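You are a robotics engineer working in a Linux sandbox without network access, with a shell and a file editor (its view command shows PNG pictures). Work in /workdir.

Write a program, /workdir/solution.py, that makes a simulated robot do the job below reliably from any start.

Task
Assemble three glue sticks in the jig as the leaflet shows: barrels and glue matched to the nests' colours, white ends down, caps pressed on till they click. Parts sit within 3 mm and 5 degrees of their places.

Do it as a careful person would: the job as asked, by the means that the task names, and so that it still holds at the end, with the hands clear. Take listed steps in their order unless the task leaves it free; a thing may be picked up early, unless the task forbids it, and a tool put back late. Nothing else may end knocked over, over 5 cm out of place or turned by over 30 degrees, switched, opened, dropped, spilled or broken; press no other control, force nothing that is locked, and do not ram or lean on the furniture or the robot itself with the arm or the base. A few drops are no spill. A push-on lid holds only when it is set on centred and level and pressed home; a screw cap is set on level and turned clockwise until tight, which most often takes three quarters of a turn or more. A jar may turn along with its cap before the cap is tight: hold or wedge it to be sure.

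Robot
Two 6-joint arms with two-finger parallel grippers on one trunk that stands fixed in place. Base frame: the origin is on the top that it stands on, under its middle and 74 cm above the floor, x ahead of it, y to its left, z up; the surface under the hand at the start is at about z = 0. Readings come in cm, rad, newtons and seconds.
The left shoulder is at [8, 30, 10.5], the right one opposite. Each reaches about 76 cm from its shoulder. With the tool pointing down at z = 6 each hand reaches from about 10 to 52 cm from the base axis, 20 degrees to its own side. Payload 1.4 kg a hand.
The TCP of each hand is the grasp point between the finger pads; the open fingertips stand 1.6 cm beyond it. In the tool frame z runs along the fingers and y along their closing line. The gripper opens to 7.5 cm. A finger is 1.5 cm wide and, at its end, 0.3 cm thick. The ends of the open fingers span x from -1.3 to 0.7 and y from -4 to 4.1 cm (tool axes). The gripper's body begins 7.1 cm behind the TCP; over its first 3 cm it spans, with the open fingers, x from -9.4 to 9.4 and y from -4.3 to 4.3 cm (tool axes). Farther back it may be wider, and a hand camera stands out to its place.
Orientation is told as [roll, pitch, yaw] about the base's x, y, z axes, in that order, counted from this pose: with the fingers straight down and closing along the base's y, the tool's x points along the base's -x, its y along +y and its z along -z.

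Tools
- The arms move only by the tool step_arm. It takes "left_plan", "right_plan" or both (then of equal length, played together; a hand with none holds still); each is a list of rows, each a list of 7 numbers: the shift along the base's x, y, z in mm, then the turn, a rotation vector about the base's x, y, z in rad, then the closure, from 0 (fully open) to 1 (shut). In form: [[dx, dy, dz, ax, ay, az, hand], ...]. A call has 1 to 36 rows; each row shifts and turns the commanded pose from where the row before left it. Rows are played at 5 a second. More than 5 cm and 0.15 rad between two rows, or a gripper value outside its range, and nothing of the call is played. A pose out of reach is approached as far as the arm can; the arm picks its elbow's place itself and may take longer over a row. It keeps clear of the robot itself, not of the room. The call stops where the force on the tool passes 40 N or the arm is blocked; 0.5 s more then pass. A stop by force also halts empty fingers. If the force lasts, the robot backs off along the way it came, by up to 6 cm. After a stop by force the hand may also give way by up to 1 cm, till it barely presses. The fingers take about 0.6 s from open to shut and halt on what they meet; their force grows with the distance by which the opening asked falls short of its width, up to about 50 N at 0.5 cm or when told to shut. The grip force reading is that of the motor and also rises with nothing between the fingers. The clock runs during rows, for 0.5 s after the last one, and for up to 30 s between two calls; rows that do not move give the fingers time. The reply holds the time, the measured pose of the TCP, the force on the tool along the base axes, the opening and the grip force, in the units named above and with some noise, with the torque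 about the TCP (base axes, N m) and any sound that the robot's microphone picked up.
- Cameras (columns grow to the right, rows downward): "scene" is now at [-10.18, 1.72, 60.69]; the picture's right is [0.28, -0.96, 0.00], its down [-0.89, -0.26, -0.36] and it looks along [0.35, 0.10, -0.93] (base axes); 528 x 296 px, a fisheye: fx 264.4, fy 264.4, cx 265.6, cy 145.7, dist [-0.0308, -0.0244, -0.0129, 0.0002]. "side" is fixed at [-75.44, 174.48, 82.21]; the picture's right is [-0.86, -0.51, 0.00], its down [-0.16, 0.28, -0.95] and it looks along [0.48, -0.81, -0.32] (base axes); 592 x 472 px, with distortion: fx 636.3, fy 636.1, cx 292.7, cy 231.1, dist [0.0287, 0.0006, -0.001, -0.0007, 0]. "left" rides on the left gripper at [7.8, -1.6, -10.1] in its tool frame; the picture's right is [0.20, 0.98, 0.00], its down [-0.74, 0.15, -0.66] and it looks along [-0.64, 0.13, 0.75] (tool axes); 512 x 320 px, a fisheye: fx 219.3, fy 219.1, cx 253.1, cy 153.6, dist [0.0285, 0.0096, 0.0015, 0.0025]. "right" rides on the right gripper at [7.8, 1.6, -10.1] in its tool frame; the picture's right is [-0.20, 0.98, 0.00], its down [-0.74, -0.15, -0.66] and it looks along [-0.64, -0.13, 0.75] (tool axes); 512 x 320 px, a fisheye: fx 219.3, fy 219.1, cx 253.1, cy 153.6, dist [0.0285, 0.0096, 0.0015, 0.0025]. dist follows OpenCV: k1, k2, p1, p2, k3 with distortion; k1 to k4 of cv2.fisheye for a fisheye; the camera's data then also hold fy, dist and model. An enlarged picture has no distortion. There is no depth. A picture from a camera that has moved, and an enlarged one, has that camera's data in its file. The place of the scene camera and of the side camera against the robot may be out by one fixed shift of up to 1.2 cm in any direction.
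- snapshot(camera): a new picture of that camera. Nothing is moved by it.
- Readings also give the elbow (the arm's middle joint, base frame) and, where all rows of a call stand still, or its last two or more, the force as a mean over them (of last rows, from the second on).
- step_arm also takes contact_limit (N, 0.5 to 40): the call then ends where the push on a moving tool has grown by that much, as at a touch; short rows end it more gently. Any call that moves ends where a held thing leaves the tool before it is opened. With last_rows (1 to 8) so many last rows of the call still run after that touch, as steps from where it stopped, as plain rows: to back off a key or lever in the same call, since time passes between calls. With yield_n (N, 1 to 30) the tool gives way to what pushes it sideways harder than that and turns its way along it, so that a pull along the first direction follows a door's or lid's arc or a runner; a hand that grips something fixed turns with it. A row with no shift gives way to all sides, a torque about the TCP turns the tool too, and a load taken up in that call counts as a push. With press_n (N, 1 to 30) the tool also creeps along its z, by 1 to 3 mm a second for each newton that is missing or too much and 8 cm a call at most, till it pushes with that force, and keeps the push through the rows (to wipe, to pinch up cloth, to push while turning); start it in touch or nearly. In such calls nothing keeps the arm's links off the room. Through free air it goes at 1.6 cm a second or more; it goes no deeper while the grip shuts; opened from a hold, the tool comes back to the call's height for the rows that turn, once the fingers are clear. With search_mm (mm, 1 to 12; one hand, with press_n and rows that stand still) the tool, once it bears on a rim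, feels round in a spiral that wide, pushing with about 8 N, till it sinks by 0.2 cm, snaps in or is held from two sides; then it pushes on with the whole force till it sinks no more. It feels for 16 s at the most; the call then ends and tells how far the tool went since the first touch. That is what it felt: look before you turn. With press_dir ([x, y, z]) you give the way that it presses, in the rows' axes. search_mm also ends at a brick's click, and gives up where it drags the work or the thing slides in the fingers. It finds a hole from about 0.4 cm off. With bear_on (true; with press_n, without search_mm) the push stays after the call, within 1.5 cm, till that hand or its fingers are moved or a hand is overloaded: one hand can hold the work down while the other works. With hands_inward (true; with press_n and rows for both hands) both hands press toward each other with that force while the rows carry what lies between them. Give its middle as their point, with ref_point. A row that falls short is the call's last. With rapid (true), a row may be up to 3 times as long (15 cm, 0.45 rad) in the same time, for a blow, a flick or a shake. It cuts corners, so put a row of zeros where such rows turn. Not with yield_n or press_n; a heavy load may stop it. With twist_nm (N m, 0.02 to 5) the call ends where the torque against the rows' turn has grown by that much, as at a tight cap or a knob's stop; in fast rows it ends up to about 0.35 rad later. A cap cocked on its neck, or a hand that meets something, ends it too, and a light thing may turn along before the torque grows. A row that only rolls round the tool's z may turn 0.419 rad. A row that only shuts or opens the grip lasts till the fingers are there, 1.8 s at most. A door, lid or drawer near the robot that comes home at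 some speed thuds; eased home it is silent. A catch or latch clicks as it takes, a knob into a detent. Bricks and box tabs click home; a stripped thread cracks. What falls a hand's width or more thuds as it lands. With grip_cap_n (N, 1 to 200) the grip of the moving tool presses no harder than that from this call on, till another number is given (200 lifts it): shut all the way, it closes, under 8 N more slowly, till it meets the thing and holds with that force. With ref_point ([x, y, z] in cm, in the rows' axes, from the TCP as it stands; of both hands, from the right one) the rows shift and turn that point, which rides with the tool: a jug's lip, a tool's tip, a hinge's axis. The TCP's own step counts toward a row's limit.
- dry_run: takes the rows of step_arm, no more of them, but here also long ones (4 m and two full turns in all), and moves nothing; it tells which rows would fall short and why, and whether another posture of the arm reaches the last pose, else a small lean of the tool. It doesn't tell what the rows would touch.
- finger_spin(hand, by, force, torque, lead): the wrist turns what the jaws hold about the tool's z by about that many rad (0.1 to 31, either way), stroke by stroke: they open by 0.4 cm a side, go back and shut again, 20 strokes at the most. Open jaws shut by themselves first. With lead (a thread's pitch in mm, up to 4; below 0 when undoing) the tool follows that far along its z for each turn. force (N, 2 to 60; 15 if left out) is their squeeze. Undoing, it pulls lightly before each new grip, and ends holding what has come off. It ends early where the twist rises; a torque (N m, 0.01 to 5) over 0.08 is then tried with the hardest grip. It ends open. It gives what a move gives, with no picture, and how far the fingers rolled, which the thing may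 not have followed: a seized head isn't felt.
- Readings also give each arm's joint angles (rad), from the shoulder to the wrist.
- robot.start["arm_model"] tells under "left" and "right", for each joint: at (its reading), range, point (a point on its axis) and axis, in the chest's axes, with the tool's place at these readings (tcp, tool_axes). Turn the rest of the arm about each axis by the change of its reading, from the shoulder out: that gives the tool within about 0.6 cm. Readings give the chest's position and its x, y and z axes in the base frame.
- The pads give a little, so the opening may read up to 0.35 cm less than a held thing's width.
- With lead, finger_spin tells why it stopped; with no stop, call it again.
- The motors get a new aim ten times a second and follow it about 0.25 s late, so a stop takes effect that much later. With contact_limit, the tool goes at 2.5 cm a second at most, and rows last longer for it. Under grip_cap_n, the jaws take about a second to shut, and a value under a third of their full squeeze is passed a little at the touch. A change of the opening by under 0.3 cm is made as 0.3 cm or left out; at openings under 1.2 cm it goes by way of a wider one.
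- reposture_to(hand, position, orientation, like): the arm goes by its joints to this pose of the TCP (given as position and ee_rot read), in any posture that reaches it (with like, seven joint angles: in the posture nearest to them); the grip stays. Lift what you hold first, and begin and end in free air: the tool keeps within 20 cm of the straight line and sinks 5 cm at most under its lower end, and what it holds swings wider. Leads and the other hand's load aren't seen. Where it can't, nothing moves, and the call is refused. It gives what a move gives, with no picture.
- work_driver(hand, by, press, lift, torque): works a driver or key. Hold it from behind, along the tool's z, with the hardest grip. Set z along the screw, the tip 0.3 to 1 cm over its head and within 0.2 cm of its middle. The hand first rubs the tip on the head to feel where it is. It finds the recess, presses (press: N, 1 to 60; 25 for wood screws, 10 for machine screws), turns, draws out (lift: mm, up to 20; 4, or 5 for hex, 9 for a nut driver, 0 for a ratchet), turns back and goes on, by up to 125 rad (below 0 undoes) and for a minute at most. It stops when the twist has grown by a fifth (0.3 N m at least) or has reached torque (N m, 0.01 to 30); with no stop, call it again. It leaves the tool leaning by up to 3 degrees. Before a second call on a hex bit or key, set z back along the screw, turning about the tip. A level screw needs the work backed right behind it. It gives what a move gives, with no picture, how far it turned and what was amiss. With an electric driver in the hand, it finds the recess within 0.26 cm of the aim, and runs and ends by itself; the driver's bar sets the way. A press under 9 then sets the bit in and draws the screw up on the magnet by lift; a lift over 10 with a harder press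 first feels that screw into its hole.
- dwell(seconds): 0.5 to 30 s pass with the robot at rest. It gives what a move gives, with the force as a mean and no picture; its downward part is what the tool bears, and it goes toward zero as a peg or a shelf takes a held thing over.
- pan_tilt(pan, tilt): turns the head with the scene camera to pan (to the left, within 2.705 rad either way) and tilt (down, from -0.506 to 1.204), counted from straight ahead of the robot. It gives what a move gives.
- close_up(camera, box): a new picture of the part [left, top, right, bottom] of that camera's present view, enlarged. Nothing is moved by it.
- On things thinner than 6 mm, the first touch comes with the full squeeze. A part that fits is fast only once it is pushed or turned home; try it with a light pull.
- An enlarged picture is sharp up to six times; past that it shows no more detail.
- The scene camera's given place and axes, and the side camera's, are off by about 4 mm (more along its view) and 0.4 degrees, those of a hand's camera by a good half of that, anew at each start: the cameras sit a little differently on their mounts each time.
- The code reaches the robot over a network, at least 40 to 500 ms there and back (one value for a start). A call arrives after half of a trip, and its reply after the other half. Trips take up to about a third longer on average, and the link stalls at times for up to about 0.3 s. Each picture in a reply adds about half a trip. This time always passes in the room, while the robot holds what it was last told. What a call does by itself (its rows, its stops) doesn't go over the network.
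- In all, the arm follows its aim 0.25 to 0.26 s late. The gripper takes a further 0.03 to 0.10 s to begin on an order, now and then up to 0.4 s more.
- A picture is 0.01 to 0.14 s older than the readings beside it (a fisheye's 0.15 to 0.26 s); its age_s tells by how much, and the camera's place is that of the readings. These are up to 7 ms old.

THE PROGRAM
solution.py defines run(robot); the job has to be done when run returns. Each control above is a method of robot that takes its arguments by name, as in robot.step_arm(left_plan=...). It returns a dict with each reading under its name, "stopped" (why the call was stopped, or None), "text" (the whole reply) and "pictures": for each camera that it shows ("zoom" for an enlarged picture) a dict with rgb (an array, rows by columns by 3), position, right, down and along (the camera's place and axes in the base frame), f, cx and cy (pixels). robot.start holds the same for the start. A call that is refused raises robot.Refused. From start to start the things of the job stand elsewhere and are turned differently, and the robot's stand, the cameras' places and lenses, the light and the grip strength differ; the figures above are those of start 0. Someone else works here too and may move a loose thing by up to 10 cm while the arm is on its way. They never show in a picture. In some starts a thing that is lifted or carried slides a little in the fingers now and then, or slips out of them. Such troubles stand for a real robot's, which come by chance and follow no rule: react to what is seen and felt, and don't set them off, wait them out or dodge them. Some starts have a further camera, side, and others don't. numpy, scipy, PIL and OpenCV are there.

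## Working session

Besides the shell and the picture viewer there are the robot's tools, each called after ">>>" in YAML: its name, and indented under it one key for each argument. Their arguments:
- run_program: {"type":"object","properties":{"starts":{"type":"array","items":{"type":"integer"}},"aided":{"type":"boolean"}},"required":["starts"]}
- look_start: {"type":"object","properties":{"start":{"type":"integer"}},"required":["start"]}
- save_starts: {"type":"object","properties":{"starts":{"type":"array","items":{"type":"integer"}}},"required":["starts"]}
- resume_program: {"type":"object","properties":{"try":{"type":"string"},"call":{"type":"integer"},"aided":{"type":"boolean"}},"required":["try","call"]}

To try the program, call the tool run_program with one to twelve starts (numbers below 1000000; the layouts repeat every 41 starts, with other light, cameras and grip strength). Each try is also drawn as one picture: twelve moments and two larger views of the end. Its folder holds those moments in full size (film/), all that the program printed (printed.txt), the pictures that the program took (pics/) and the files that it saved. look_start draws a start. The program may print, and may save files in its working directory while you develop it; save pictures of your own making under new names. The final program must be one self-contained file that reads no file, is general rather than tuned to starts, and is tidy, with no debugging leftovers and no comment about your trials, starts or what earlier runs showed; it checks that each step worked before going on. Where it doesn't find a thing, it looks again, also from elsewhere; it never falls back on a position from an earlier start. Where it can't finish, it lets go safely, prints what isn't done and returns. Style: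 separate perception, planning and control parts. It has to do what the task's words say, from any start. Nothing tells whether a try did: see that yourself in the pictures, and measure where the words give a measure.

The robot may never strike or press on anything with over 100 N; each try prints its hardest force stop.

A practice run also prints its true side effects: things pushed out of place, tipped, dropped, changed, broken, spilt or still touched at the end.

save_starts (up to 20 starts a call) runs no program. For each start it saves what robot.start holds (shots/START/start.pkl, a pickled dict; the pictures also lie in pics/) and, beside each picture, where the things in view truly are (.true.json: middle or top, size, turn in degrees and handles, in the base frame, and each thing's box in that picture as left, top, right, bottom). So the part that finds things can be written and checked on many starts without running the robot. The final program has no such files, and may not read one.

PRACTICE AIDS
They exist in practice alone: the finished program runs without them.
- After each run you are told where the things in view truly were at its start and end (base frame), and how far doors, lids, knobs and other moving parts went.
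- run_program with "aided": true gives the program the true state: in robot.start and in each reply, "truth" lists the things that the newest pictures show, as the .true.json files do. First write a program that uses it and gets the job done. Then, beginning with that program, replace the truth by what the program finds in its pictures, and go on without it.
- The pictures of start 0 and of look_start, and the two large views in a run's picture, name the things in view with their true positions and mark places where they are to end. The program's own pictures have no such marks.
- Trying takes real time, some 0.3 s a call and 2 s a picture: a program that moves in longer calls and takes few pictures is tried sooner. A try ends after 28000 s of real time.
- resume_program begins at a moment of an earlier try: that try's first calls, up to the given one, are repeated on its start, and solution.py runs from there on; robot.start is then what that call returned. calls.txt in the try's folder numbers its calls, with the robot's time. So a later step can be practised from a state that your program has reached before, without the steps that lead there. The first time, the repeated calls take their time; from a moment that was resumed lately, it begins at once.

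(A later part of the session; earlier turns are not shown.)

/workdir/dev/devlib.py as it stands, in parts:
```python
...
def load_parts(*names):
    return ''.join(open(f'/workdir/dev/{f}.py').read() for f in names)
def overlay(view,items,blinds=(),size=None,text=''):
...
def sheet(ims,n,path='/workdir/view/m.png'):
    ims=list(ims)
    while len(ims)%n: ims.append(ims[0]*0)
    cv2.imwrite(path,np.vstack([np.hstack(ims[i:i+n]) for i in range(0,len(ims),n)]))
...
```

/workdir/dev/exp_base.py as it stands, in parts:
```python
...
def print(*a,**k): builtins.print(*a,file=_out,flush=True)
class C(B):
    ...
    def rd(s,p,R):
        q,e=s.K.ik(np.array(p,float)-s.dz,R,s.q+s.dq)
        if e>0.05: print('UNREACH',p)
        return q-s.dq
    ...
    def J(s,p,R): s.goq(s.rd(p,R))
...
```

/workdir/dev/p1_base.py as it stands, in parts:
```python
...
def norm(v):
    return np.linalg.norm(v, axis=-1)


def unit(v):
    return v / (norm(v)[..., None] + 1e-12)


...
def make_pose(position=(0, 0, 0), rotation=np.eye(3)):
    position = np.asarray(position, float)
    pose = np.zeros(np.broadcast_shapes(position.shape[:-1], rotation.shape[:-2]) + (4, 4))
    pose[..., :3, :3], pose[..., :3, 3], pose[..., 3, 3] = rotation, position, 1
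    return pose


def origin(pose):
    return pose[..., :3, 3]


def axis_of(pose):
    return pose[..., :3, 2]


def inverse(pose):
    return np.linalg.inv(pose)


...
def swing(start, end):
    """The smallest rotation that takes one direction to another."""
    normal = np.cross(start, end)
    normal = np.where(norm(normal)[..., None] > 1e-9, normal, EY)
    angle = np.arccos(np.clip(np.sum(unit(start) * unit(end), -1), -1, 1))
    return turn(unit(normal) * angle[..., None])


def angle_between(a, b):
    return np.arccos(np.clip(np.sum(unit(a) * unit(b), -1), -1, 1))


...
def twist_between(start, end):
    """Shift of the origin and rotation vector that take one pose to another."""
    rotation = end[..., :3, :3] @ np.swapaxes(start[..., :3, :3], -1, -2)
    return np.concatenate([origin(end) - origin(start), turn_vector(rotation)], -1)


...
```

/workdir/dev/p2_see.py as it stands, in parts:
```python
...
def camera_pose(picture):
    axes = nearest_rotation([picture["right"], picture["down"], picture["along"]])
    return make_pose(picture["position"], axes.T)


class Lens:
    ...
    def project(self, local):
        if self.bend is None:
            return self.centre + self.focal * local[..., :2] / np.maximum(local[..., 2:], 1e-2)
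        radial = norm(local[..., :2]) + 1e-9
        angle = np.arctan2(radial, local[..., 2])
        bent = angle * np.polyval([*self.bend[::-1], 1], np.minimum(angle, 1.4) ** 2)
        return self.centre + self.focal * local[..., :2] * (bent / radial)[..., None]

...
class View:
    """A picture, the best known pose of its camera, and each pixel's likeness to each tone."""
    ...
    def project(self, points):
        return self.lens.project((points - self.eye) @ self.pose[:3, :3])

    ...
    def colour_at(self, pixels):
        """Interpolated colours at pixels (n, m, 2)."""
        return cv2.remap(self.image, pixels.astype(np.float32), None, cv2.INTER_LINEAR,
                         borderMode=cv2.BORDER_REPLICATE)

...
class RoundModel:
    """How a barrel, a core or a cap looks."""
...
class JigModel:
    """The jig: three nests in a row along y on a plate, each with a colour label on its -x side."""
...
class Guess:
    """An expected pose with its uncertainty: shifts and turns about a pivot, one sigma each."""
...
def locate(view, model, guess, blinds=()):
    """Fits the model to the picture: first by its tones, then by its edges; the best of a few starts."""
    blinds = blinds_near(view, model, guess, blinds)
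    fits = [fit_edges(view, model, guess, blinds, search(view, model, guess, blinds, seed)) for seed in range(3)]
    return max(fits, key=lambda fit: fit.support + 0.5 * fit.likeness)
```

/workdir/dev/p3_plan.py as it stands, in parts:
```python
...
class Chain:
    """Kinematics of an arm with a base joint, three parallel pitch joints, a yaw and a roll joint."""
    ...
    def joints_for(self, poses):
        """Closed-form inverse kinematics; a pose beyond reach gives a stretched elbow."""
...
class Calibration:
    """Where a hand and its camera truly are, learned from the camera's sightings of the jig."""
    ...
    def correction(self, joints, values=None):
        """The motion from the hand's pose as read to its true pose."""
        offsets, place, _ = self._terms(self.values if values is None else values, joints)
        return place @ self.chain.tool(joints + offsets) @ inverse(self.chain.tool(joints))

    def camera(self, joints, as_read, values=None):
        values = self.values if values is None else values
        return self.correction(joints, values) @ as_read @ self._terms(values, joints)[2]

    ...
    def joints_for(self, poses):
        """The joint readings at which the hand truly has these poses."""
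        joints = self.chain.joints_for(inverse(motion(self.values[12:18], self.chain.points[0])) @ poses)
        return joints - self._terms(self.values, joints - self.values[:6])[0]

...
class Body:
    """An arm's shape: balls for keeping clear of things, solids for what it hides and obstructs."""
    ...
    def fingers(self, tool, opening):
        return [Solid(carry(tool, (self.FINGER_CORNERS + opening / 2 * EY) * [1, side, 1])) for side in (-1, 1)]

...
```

View /workdir/view/j0.png

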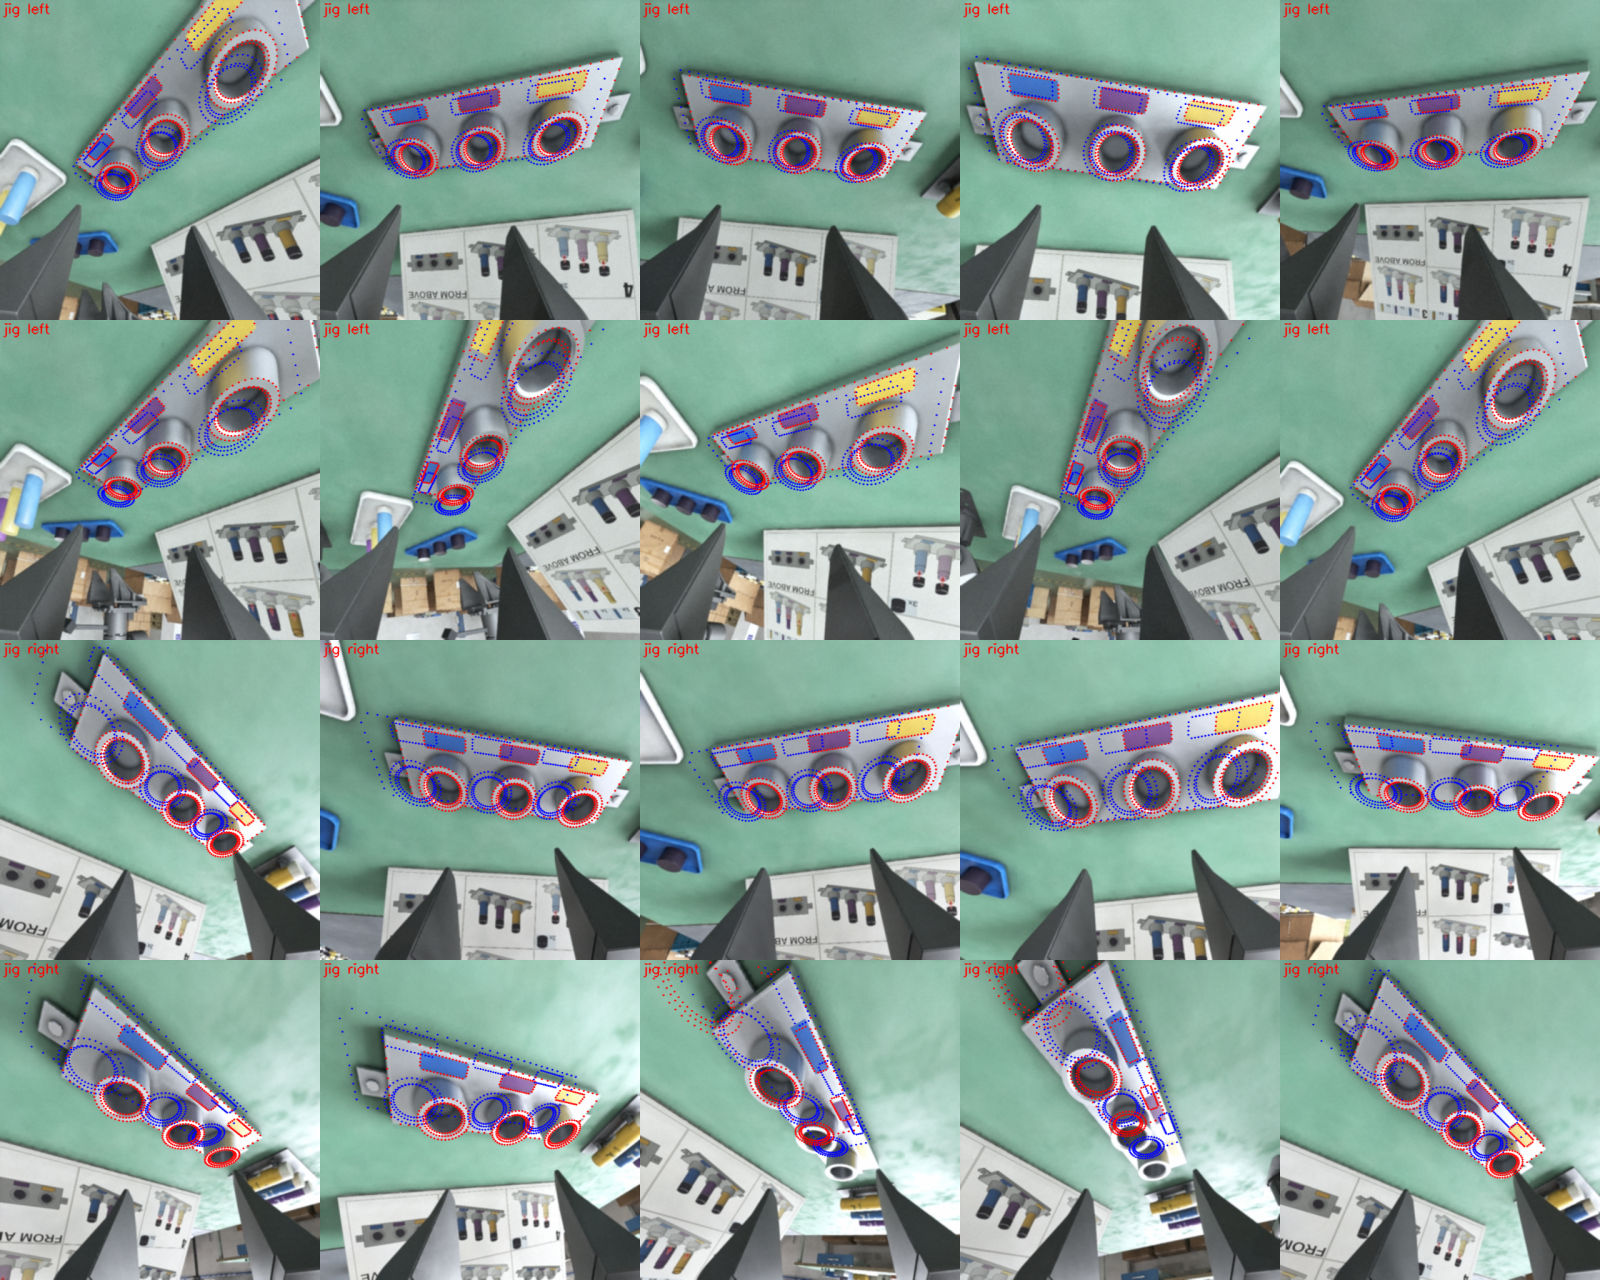

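```bash
cd /workdir; cat > dev/t_round.py <<'EOF'
exec(open('/workdir/dev/devlib.py').read());exec(load_parts('p1_base','p2_see','p3_plan'))
np.set_printoptions(precision=2,suppress=True,linewidth=200)
st=pickle.load(open('/workdir/shots/17/start.pkl','rb'))
B={}
L7=pickle.load(open(f'/workdir/runs/007_start17/log.pkl','rb'));J=make_pose([28,0,0])
for side in('left','right'):
    ch=Chain(st,side);cam=inverse(ch.home_tool)@camera_pose(st['pictures'][side]);cal=Calibration(ch);B[side]=Body(cal,cam);B[side].cam=cam
    k=0
    for t,r in L7:
        if t=='jig '+side:
            p=r['pictures']['zoom'];rd=camera_pose(p);q=ch.joints_for(rd@inverse(cam));v=View(p,cal.camera(q,rd),(1,1,1))
            S=locate(v,JigModel(),Guess(J,0.8*np.eye(3),0.04*np.eye(3),v.eye));seen=J@inverse(S.pose)@v.pose
            tw=twist_between(v.pose,seen);t0=time.time();cal.add(q,rd,seen,S.covariance)
            print(side,'pred err',tw[:3],np.degrees(tw[3:]),round(time.time()-t0,2))
    print(np.degrees(cal.values[:12]),cal.values[12:15],cal.values[18:21],np.degrees(cal.values[21:]))
ims=[]
def case(run,tag,side,kind,name,axis,opening,near=None):
    L=pickle.load(open(f'/workdir/runs/{run}_start17/log.pkl','rb'))
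    r=[r for t,r in L if t==tag][0];p=r['pictures']['zoom'];rd=camera_pose(p);bl=[]
    if side:
        b=B[side];q=b.calibration.chain.joints_for(rd@inverse(b.cam));pose=b.calibration.camera(q,rd);tool=b.calibration.correction(q)@rd@inverse(b.cam);bl=b.fingers(tool,opening)
    else: pose=rd
    v=View(p,pose,(1,1,1))
    T=[x for x in r['truth'] if x['name']==name];T=min(T,key=lambda x:norm(np.array(x['centre'])-(near if near is not None else 0)))
    axis=unit(np.array(axis,float));c=np.array(T['centre']);P=make_pose(c-SHAPES[kind].length/2*axis,swing(UP,axis))
    m=RoundModel(kind,'blue' if kind!='cap' else None)
    S=locate(v,m,Guess(P,(0.4 if side else 0.8)*np.eye(3),0.04*P[:3,:2].T,c),bl)
    e=origin(S.pose)+SHAPES[kind].length/2*axis_of(S.pose)-c
    print(tag,round(S.likeness,2),round(S.support,2),S.count,e,round(np.degrees(angle_between(axis_of(S.pose),axis)),1))
    ims.append(overlay(v,[(m,S.pose,(0,0,255))],bl,size=512,text=tag))
ba='blue stick barrel';co='blue glue core';ca='jumbo stick cap'
case('008','blue pre zoom','left','barrel',ba,EX,5.2);case('008','blue held zoom','left','barrel',ba,EX,3.2);case('008','blue hover zoom','left','barrel',ba,UP,3.2)
case('008','blue s2',None,'barrel',ba,UP,0);case('008','blue cpre zoom','right','core',co,UP,4.8);case('008','blue cheld zoom','right','core',co,UP,2.4)
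case('008','blue chover zoom','right','core',co,UP,2.4);case('008','blue chover zoom','right','barrel',ba,UP,2.4);case('009','blue m zoom','right','core',co,UP,2.4)
N=np.array([30,-25,2.]);case('009','cap pre zoom','right','cap',ca,UP,5.4,N);case('009','cap held zoom','right','cap',ca,UP,3.5,N);case('009','cap hover2 zoom','right','cap',ca,UP,3.5,np.array([28,-7,14.]))
sheet(ims,3)
EOF
python3 dev/t_round.py
```

```text
left pred err [0.78 0.27 0.15] [ 2.87 -1.81 -2.98] 0.06
left pred err [ 0.07 -0.04  0.03] [ 0.03 -0.1  -0.02] 0.04
left pred err [ 0.01 -0.01  0.  ] [ 0.01 -0.01 -0.01] 0.03
left pred err [-0.02 -0.09  0.01] [ 0.03 -0.06 -0.1 ] 0.04
left pred err [-0.1   0.01 -0.08] [ 0.13 -0.23 -0.12] 0.05
left pred err [-0.14 -0.03  0.02] [ 0.03 -0.45 -0.31] 0.04
left pred err [-0.08 -0.02  0.  ] [ 0.02 -0.09  0.03] 0.04
left pred err [-0.02  0.03 -0.04] [-0.09 -0.35 -0.22] 0.03
left pred err [-0.01 -0.01  0.01] [ 0.08 -0.01  0.16] 0.03
left pred err [0.09 0.01 0.01] [-0.04  0.17  0.14] 0.05
[ 0.68  0.1  -0.04  1.17  2.12 -3.25 -0.25  0.08  0.19 -0.22  0.02 -0.06] [ 0.46 -0.35  0.02] [-0.13  0.07  0.  ] [-0.05 -0.13  0.06]
right pred err [-0.25  0.33 -0.52] [ 0.56 -0.6   1.  ] 0.06
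right pred err [-0.03  0.08 -0.08] [-0.03 -0.18 -0.01] 0.05
right pred err [ 0.02  0.08 -0.04] [-0.04 -0.04 -0.1 ] 0.03
right pred err [ 0.01 -0.03  0.08] [ 0.29 -0.14  0.04] 0.05
right pred err [-0.05  0.07 -0.05] [-0.24 -0.19  0.07] 0.04
right pred err [-0.1  -0.01  0.  ] [ 0.27 -0.63  0.46] 0.04
right pred err [-0.02 -0.05  0.01] [ 0.13 -0.39  0.22] 0.04
right pred err [ 0.01 -0.01 -0.  ] [-0.03  0.02 -0.09] 0.03
right pred err [-0.04  0.05  0.08] [-0.16  0.06 -0.06] 0.03
right pred err [0.04 0.02 0.04] [-0.06  0.09 -0.2 ] 0.04
[ 0.01  0.52  0.21 -1.54 -0.39 -1.13 -0.22  0.06  0.06 -0.22  0.05  0.15] [-0.5  -0.02 -0.06] [ 0.16 -0.09 -0.08] [-0.1   0.2   0.01]
blue pre zoom 0.64 0.73 116 [-0.44  0.07  0.2 ] 1.8
blue held zoom 0.75 0.66 79 [-0.41 -0.1   0.14] 2.7
blue hover zoom 0.87 0.74 78 [-0.11  0.2  -0.14] 0.2
blue s2 0.55 0.57 108 [ 0.44 -0.37  0.42] 1.8
blue cpre zoom 0.98 0.64 111 [ 0.26  0.29 -0.06] 0.2
blue cheld zoom 0.98 0.66 82 [0.25 0.31 0.05] 0.6
blue chover zoom 0.88 0.65 80 [ 0.38  0.25 -0.15] 0.8
blue chover zoom 0.71 0.45 83 [ 0.04 -0.04  0.44] 1.8
blue m zoom 0.86 0.83 65 [ 0.42  0.22 -0.  ] 0.6
cap pre zoom 0.48 0.71 70 [-0.01 -0.09 -0.34] 1.7
cap held zoom 0.71 0.81 58 [-0.14  0.01 -0.22] 1.4
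cap hover2 zoom 0.97 0.9 63 [ 0.14 -0.02 -0.1 ] 1.8
```

View /workdir/view/m.png

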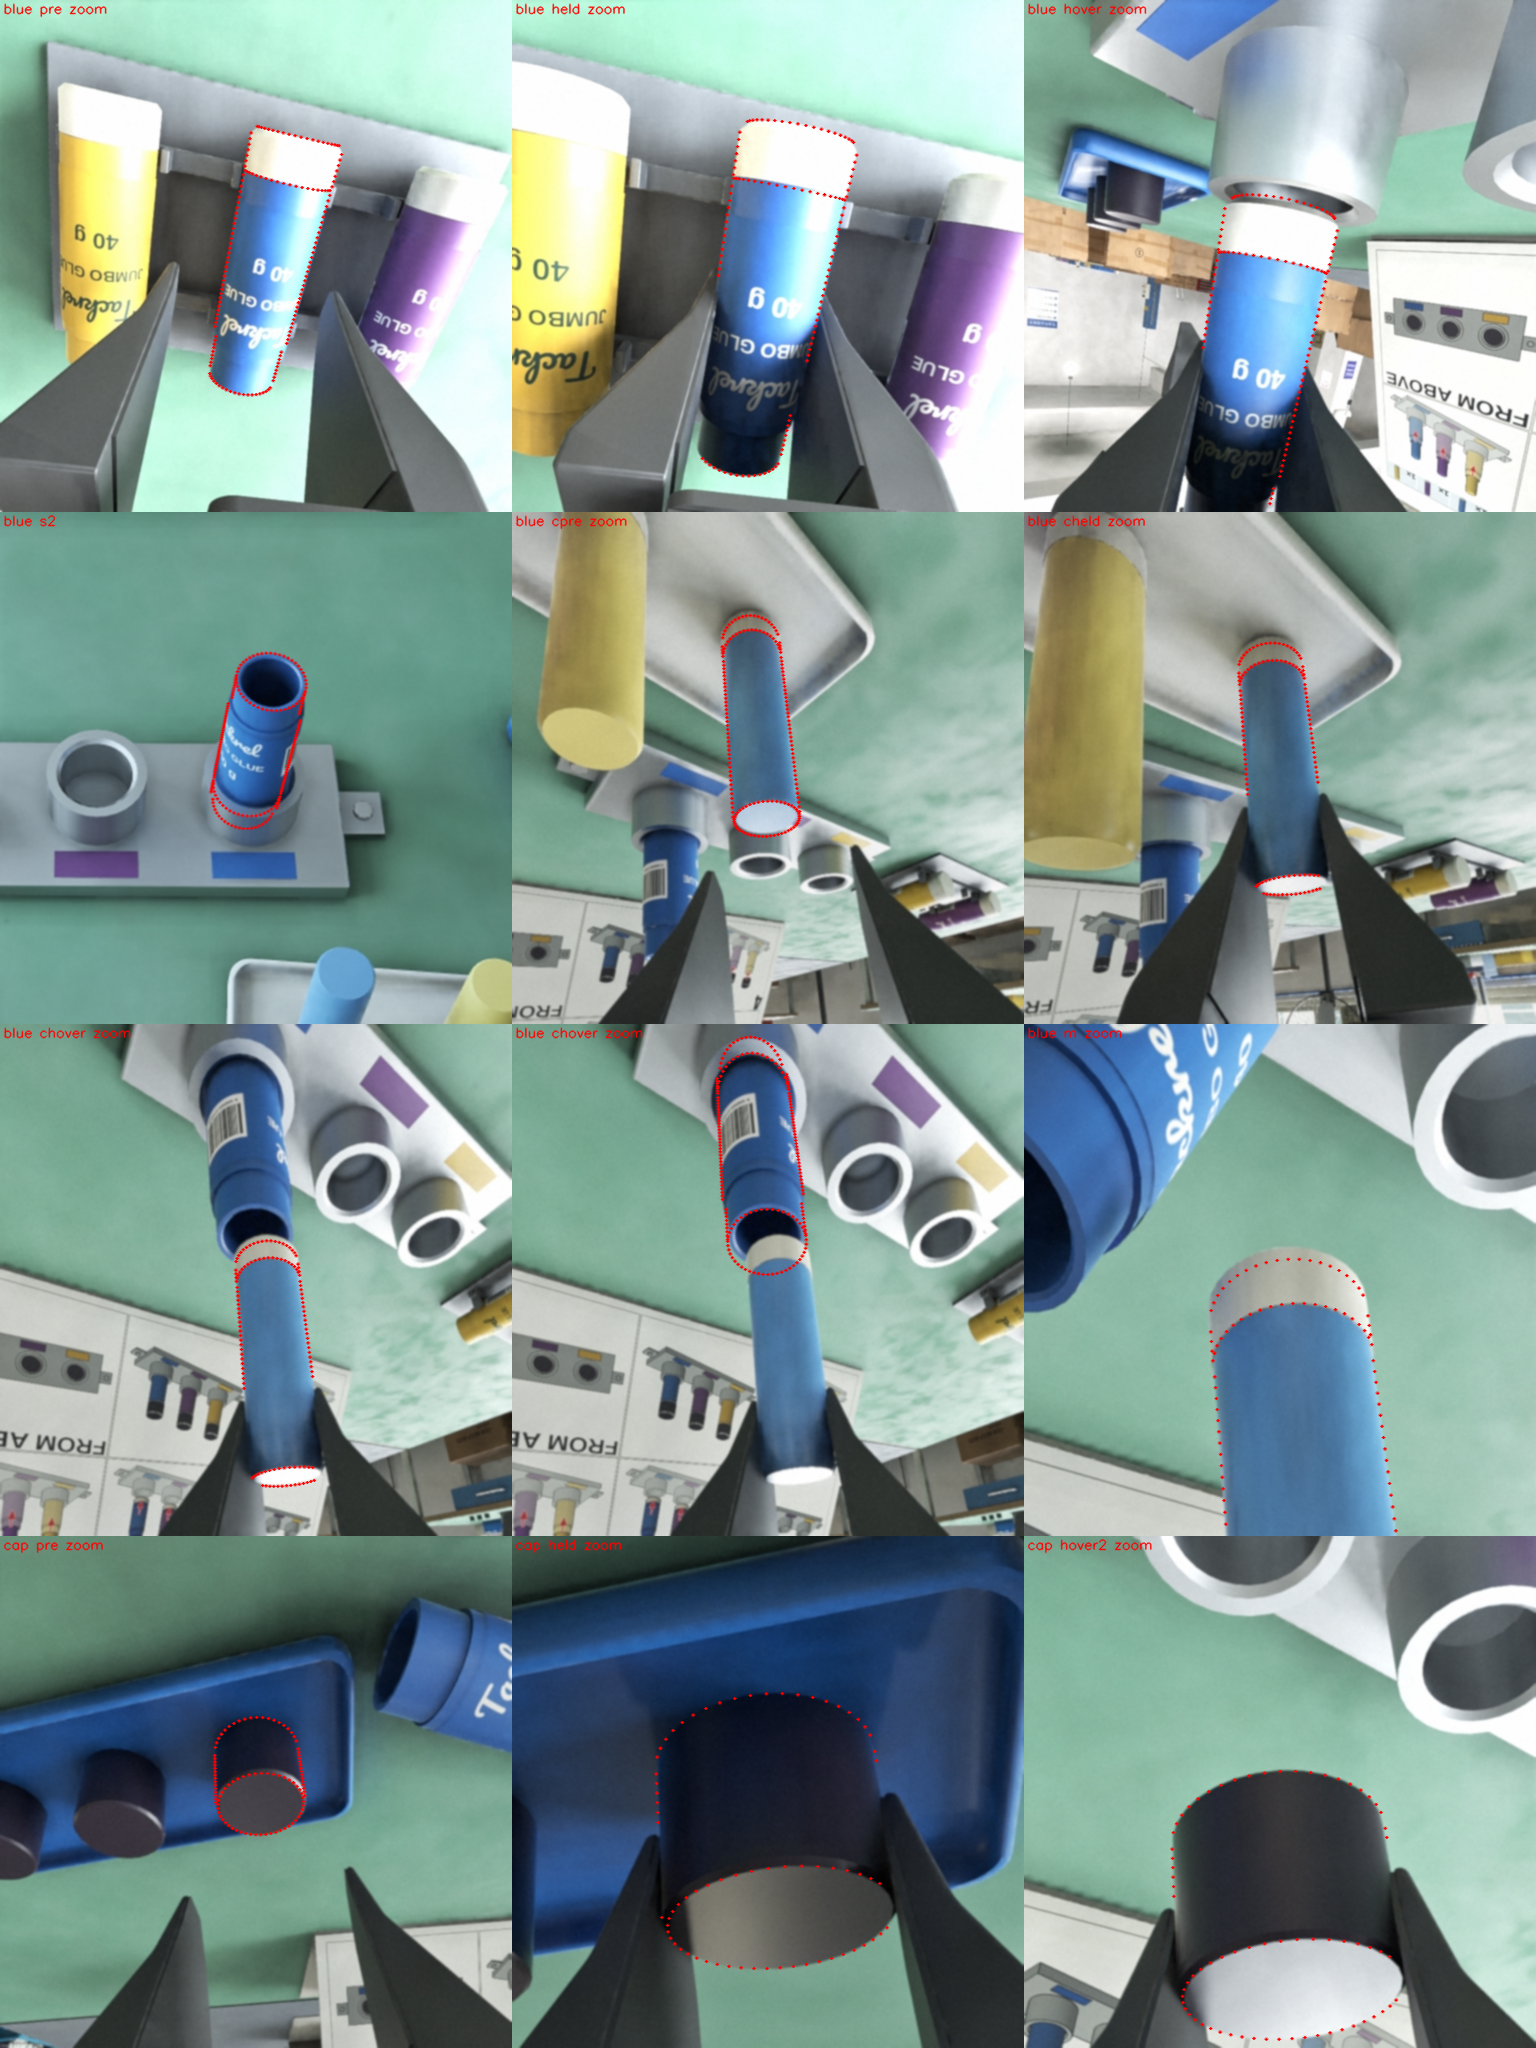

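```bash
cd /workdir; cat > dev/t_prof.py <<'EOF'
src=open('/workdir/dev/t_round.py').read()
exec(src[:src.index('ims=[]')])
def get(run,tag,side):
    L=pickle.load(open(f'/workdir/runs/{run}_start17/log.pkl','rb'))
    r=[r for t,r in L if t==tag][0];p=r['pictures']['zoom'];rd=camera_pose(p)
    if side:
        b=B[side];q=b.calibration.chain.joints_for(rd@inverse(b.cam));pose=b.calibration.camera(q,rd)
    else: pose=rd
    v=View(p,pose,(1,1,1));v.image=p['rgb'].astype(np.float32);return v
def rect(v,foot,axis,lo,hi,sc=70):
    axis=unit(np.array(axis,float));foot=np.array(foot,float);s=v.eye-foot;tw=unit(s-axis*(s@axis));ac=np.cross(axis,tw)
    a,h=np.meshgrid(np.arange(-2.6*sc,2.6*sc)/sc,np.arange(hi*sc,lo*sc,-1)/sc)
    im=v.colour_at(v.project(foot+a[...,None]*ac+h[...,None]*axis));im=np.ascontiguousarray((255*(im/255)**0.8).astype(np.uint8)[:,:,::-1])
    for k in range(int(np.ceil(lo)),int(hi)+1):
        y=int((hi-k)*sc);cv2.line(im,(0,y),(25,y),(0,0,255));cv2.putText(im,str(k),(2,y-2),0,0.5,(0,0,255))
    for x in(-2,-1.5,-1,0,1,1.5,2): 
        for y in range(0,im.shape[0],14): im[y:y+2,int((x+2.6)*sc)]=(0,0,255)
    return im
ims=[]
v=get('008','blue s2',None);S=locate(v,JigModel(),Guess(J,0.8*np.eye(3),0.007*np.eye(3),v.eye));print(S.support,S.count);v.pose=J@inverse(S.pose)@v.pose;v.eye=origin(v.pose)
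ims.append(rect(v,[28,-7.5,1.2],UP,-1.5,13.5))
v=get('008','blue pre zoom','left');ims.append(rect(v,[23.7,29,2.65],[1,0,-0.012],-1.5,13.5))
v=get('008','blue held zoom','left');ims.append(rect(v,[23.7,28.9,2.75],[1,0,-0.012],-1.5,13.5))
v=get('008','blue chover zoom','right');S=locate(v,JigModel(),Guess(J,0.2*np.eye(3),0.005*np.eye(3),v.eye));print(S.support,S.count,origin(S.pose));v.pose=J@inverse(S.pose)@v.pose;v.eye=origin(v.pose)
ims.append(rect(v,[28,-7.5,1.2],UP,-1.5,13.5))
sheet(ims,4)
EOF
python3 dev/t_prof.py | tail -3
```

```text
[ 0.01  0.52  0.21 -1.54 -0.39 -1.13 -0.22  0.06  0.06 -0.22  0.05  0.15] [-0.5  -0.02 -0.06] [ 0.16 -0.09 -0.08] [-0.1   0.2   0.01]
0.8501440922190202 295
0.8611713665943601 397 [28.01 -0.08 -0.06]
```

View /workdir/view/m.png

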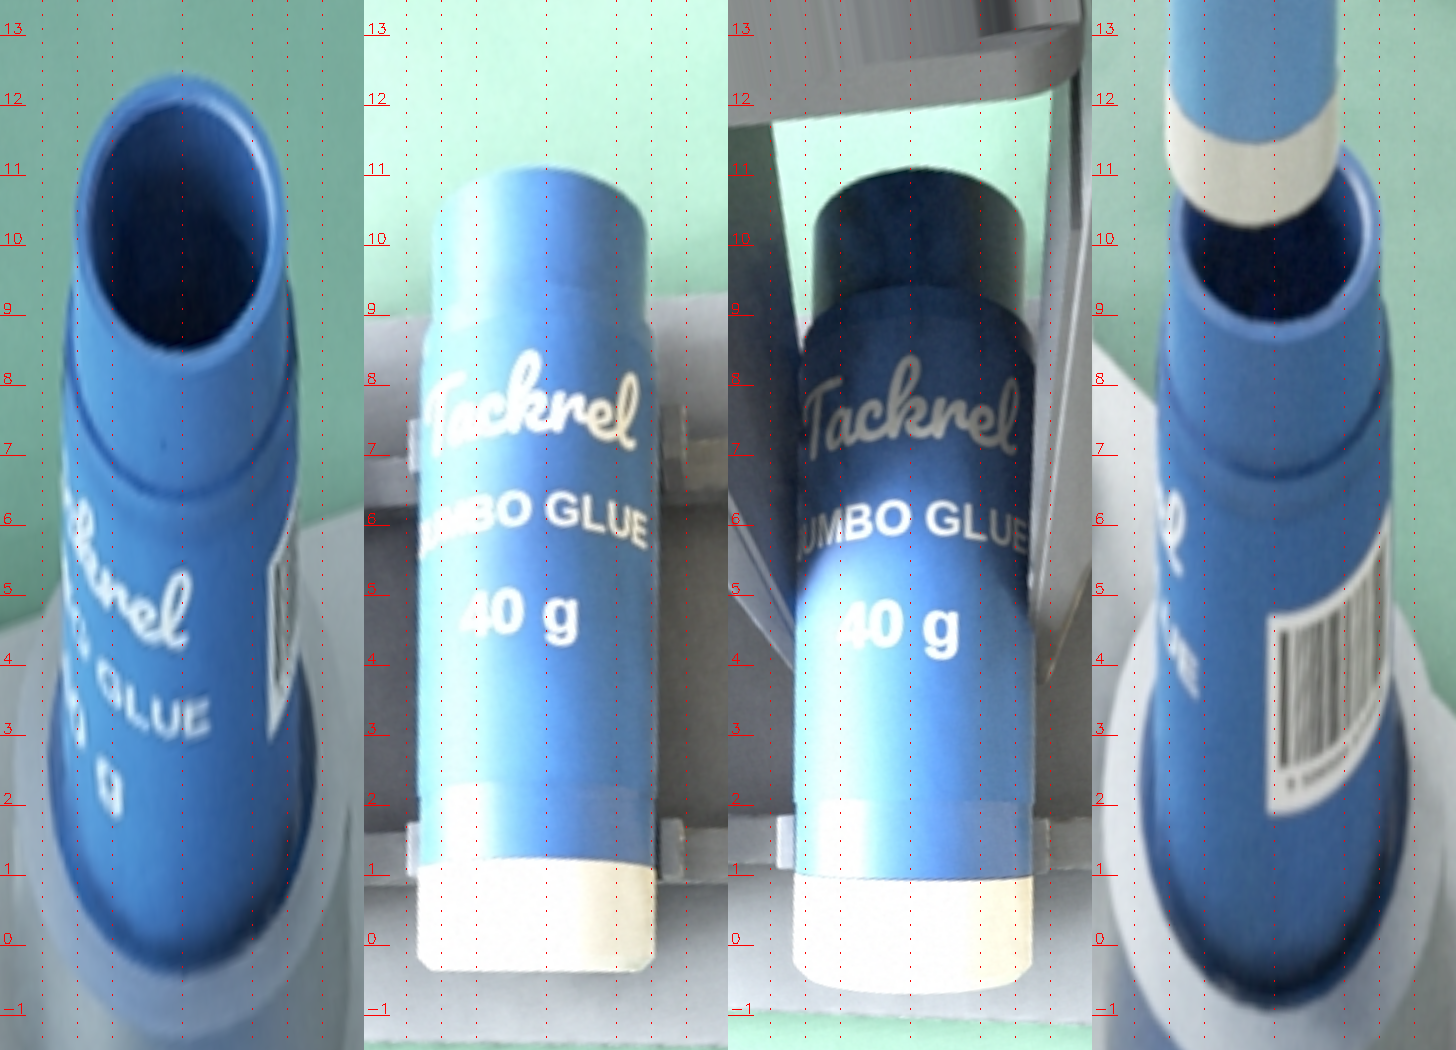

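```bash
cd /workdir; df -h . | tail -1; du -sh runs/*; ls runs/009_start17/pics | head -20; cat runs/009_start17/calls.txt | head -30; cat runs/009_start17/out.txt | tail -50 | cut -c1-330
```

```text
/dev/vda        252G  1.8G   80G   3% /
1.2M	runs/002_start1
9.3M	runs/005_start0
17M	runs/006_start0
50M	runs/007_start0
39M	runs/007_start13
49M	runs/007_start17
28M	runs/008_start17
50M	runs/009_start17
000_left.json
000_left.png
000_right.json
000_right.png
000_scene.json
000_scene.png
000_side.json
000_side.png
002_scene.json
002_scene.png
005_left.json
005_left.png
006_zoom.json
006_zoom.png
010_left.json
010_left.png
011_zoom.json
011_zoom.png
013_left.json
013_left.png
1 1.2 s pan_tilt
2 1.3 s snapshot
3 3.9 s step_arm
4 5.3 s step_arm
5 5.3 s snapshot
6 5.5 s close_up
7 6.9 s step_arm
8 7.9 s step_arm
9 7.9 s snapshot
10 8.1 s close_up
11 10.3 s step_arm
12 10.3 s snapshot
13 10.5 s close_up
14 11.9 s step_arm
15 13.7 s step_arm
16 18.6 s step_arm
17 20.0 s step_arm
18 21.0 s step_arm
19 21.1 s snapshot
20 21.2 s close_up
21 21.3 s close_up
22 23.9 s step_arm
23 24.0 s snapshot
24 24.1 s close_up
25 25.5 s step_arm
26 25.6 s snapshot
27 25.7 s close_up
28 27.1 s step_arm
29 28.3 s step_arm
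30 32.5 s step_arm
     truth blue stick barrel [28.3, -9.4, 8.0] 26 [2.3, 13.6]
     truth blue glue core [27.8, -7.3, 17.1] 1 [12.7, 21.5]
=====
     truth blue stick barrel [28.3, -9.4, 8.0] 26 [2.3, 13.6]
     truth blue glue core [27.8, -7.3, 17.1] 1 [12.7, 21.5]
right rel [ 0.2 -0.2 -0.6] -> [28.24 -8.09 19.68] [0.004, -0.541, 0.78] F [1.5, 3.7, 2.0] None w 2.31 10.4 None 55.2
     truth blue stick barrel [28.3, -9.4, 8.0] 26 [2.3, 13.6]
     truth blue glue core [28.0, -7.4, 16.7] 1 [12.3, 21.2]
right rel [ 0.  0. -2.] -> [28.21 -8.07 17.72] [0.003, -0.539, 0.782] F [1.4, 1.7, -0.3] [0.45, 0.86, 0.7] w 2.31 10.4 None 57.8
     truth blue stick barrel [28.3, -9.4, 8.0] 26 [2.3, 13.6]
     truth blue glue core [28.1, -7.5, 14.8] 1 [10.3, 19.2]
right rel [ 0.   0.  -3.5] -> [28.39 -7.68 14.61] [0.012, -0.567, 0.782] F [1.2, 0.2, 0.2] [0.58, 1.3, 1.22] w 2.31 10.3 None 60.9
     truth blue stick barrel [28.5, -10.1, 7.5] 39 [2.1, 13.0]
     truth blue glue core [28.3, -7.0, 11.7] 2 [7.2, 16.2]
right rel [0. 0. 0.] -> [28.31 -7.77 14.6 ] [0.012, -0.56, 0.782] F [0.2, 0.6, 0.1] [-0.25, 0.18, 0.07] w 4.5 0.0 None 62.5
right rel [0. 0. 3.] -> [28.07 -7.97 17.37] [0.011, -0.551, 0.786] F [-1.8, -1.5, -2.9] None w 4.5 0.1 None 63.6
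right rel [0. 0. 5.] -> [28.19 -8.03 22.22] [0.011, -0.551, 0.786] F [-0.7, -2.0, -1.8] None w 4.5 0.0 None 64.9
     truth blue stick barrel [27.1, -16.2, 2.2] 98 [-0.8, 5.3]
     truth blue glue core [21.4, -5.7, 1.2] 90 [-0.5, 3.0]
right goq [ 30.065 -25.978  18.209] err mm [2.245 0.98  0.21 ] deg [ 0.035 -0.182 -0.225] dq [ 0.004  0.005 -0.002 -0.006  0.003  0.008] None 67.8
right rel [ -0.088  -0.076 -10.015] -> [ 30.03 -25.99   8.63] [0.002, -0.391, 0.182] F [-0.7, 0.3, 0.1] None w 5.4 0.1 None 69.3
right rel [ 0.246  0.046 -5.436] -> [ 30.39 -25.99   3.02] [0.0, -0.384, 0.181] F [-0.2, 0.8, 1.9] None w 5.4 0.0 None 71.1
right rel [-0.114  0.046  0.174] -> [ 30.28 -26.01   2.99] [0.005, -0.38, 0.178] F [2.8, 0.3, -0.5] None w 5.4 0.0 None 72.1
right rel [0. 0. 0.] -> [ 30.27 -25.92   2.96] [0.009, -0.386, 0.178] F [0.2, -1.9, 0.0] [-0.19, 0.14, -0.2] w 3.45 21.4 None 74.9
right rel [-0.192 -0.056 14.252] -> [ 29.81 -25.91  17.1 ] [0.01, -0.384, 0.18] F [-1.0, 0.5, -2.8] None w 3.45 21.1 None 76.7
right goq [27.958 -7.953 17.414] err mm [-0.484 -1.87   2.261] deg [-0.133  0.012 -0.154] dq [-0.001 -0.003 -0.006  0.011  0.004  0.   ] None 79.5
right rel [ 0.063  0.202 -1.723] -> [28.04 -7.82 16.  ] [0.0, -0.389, 0.78] F [0.5, 0.2, 0.4] None w 3.45 21.3 None 80.5
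right rel [-0.067 -0.118 -0.083] -> [27.93 -7.88 15.73] [0.0, -0.384, 0.782] F [0.5, -0.3, 0.3] None w 3.45 21.9 None 81.5
     truth jumbo stick cap [27.9, -7.3, 14.4] 1 [12.9, 15.9]
right rel [ 0.1 -0.2 -0.2] -> [27.96 -8.02 15.52] [-0.002, -0.38, 0.78] F [0.0, 1.0, 0.5] None w 3.45 21.3 None 82.7
     truth jumbo stick cap [27.8, -7.4, 14.2] 1 [12.7, 15.7]
right rel [ 0.2 -0.1 -0.2] -> [28.34 -8.24 15.34] [0.002, -0.382, 0.783] F [0.4, 0.2, 0.9] None w 3.45 21.2 None 83.9
     truth jumbo stick cap [28.2, -7.7, 14.0] 1 [12.5, 15.5]
right rel [ 0.   0.  -3.5] -> [28.4  -8.24 11.98] [-0.002, -0.386, 0.786] F [0.9, 0.2, 0.4] [0.19, 0.61, 0.61] w 3.45 21.1 None 87.5
     truth jumbo stick cap [28.3, -7.7, 10.7] 1 [9.2, 12.2]
right rel [0. 0. 0.] -> [28.4  -8.25 10.1 ] [-0.002, -0.389, 0.785] F [0.4, 0.3, 0.1] [0.61, 1.17, 1.54] w 3.45 21.7 None 89.5
     truth jumbo stick cap [28.3, -7.8, 8.8] 1 [7.3, 10.3]
right rel [0. 0. 0.] -> [28.43 -8.1   6.72] [-0.002, -0.394, 0.787] F [0.8, -0.7, 2.8] [-0.08, 0.31, 1.99] w 3.45 21.5 None 91.5
     truth jumbo stick cap [28.4, -7.7, 5.4] 1 [3.9, 6.9]
right rel [0. 0. 0.] -> [28.52 -8.1   6.65] [-0.002, -0.417, 0.783] F [-3.6, -2.8, 15.7] [-2.76, -2.21, 15.0] w 3.45 21.5 None 93.5
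     truth jumbo stick cap [28.5, -7.7, 5.4] 2 [3.9, 7.0]
right rel [0. 0. 0.] -> [29.1  -7.47  5.82] [-0.002, -0.464, 0.785] F [-4.5, -4.1, 19.1] [-4.47, -4.96, 20.35] w 3.39 23.5 None 96.2
     truth jumbo stick cap [28.9, -7.2, 5.5] 0 [4.0, 6.9]
right rel [0. 0. 0.] -> [29.72 -6.8   5.22] [0.002, -0.506, 0.785] F [-6.3, -5.8, 23.7] [-5.98, -6.41, 25.39] w 3.39 23.6 None 98.2
     truth jumbo stick cap [29.5, -6.6, 5.5] 0 [4.0, 6.9]
right rel [0. 0. 0.] -> [30.09 -6.58  2.81] [0.01, -0.49, 0.779] F [-1.2, -1.9, 11.5] [-1.93, -4.01, 15.86] w 5.49 0.0 None 99.8
right rel [0. 0. 4.] -> [28.2  -8.16  4.41] [0.014, -0.386, 0.778] F [0.1, -0.3, -2.1] None w 5.49 0.1 None 100.8
     truth jumbo stick cap [38.4, 9.9, 1.8] 90 [-0.5, 4.1]
     truth jumbo stick cap [31.5, -31.6, 1.9] 0 [0.4, 3.3]
     truth jumbo stick cap [32.6, -37.5, 1.9] 0 [0.4, 3.3]
```

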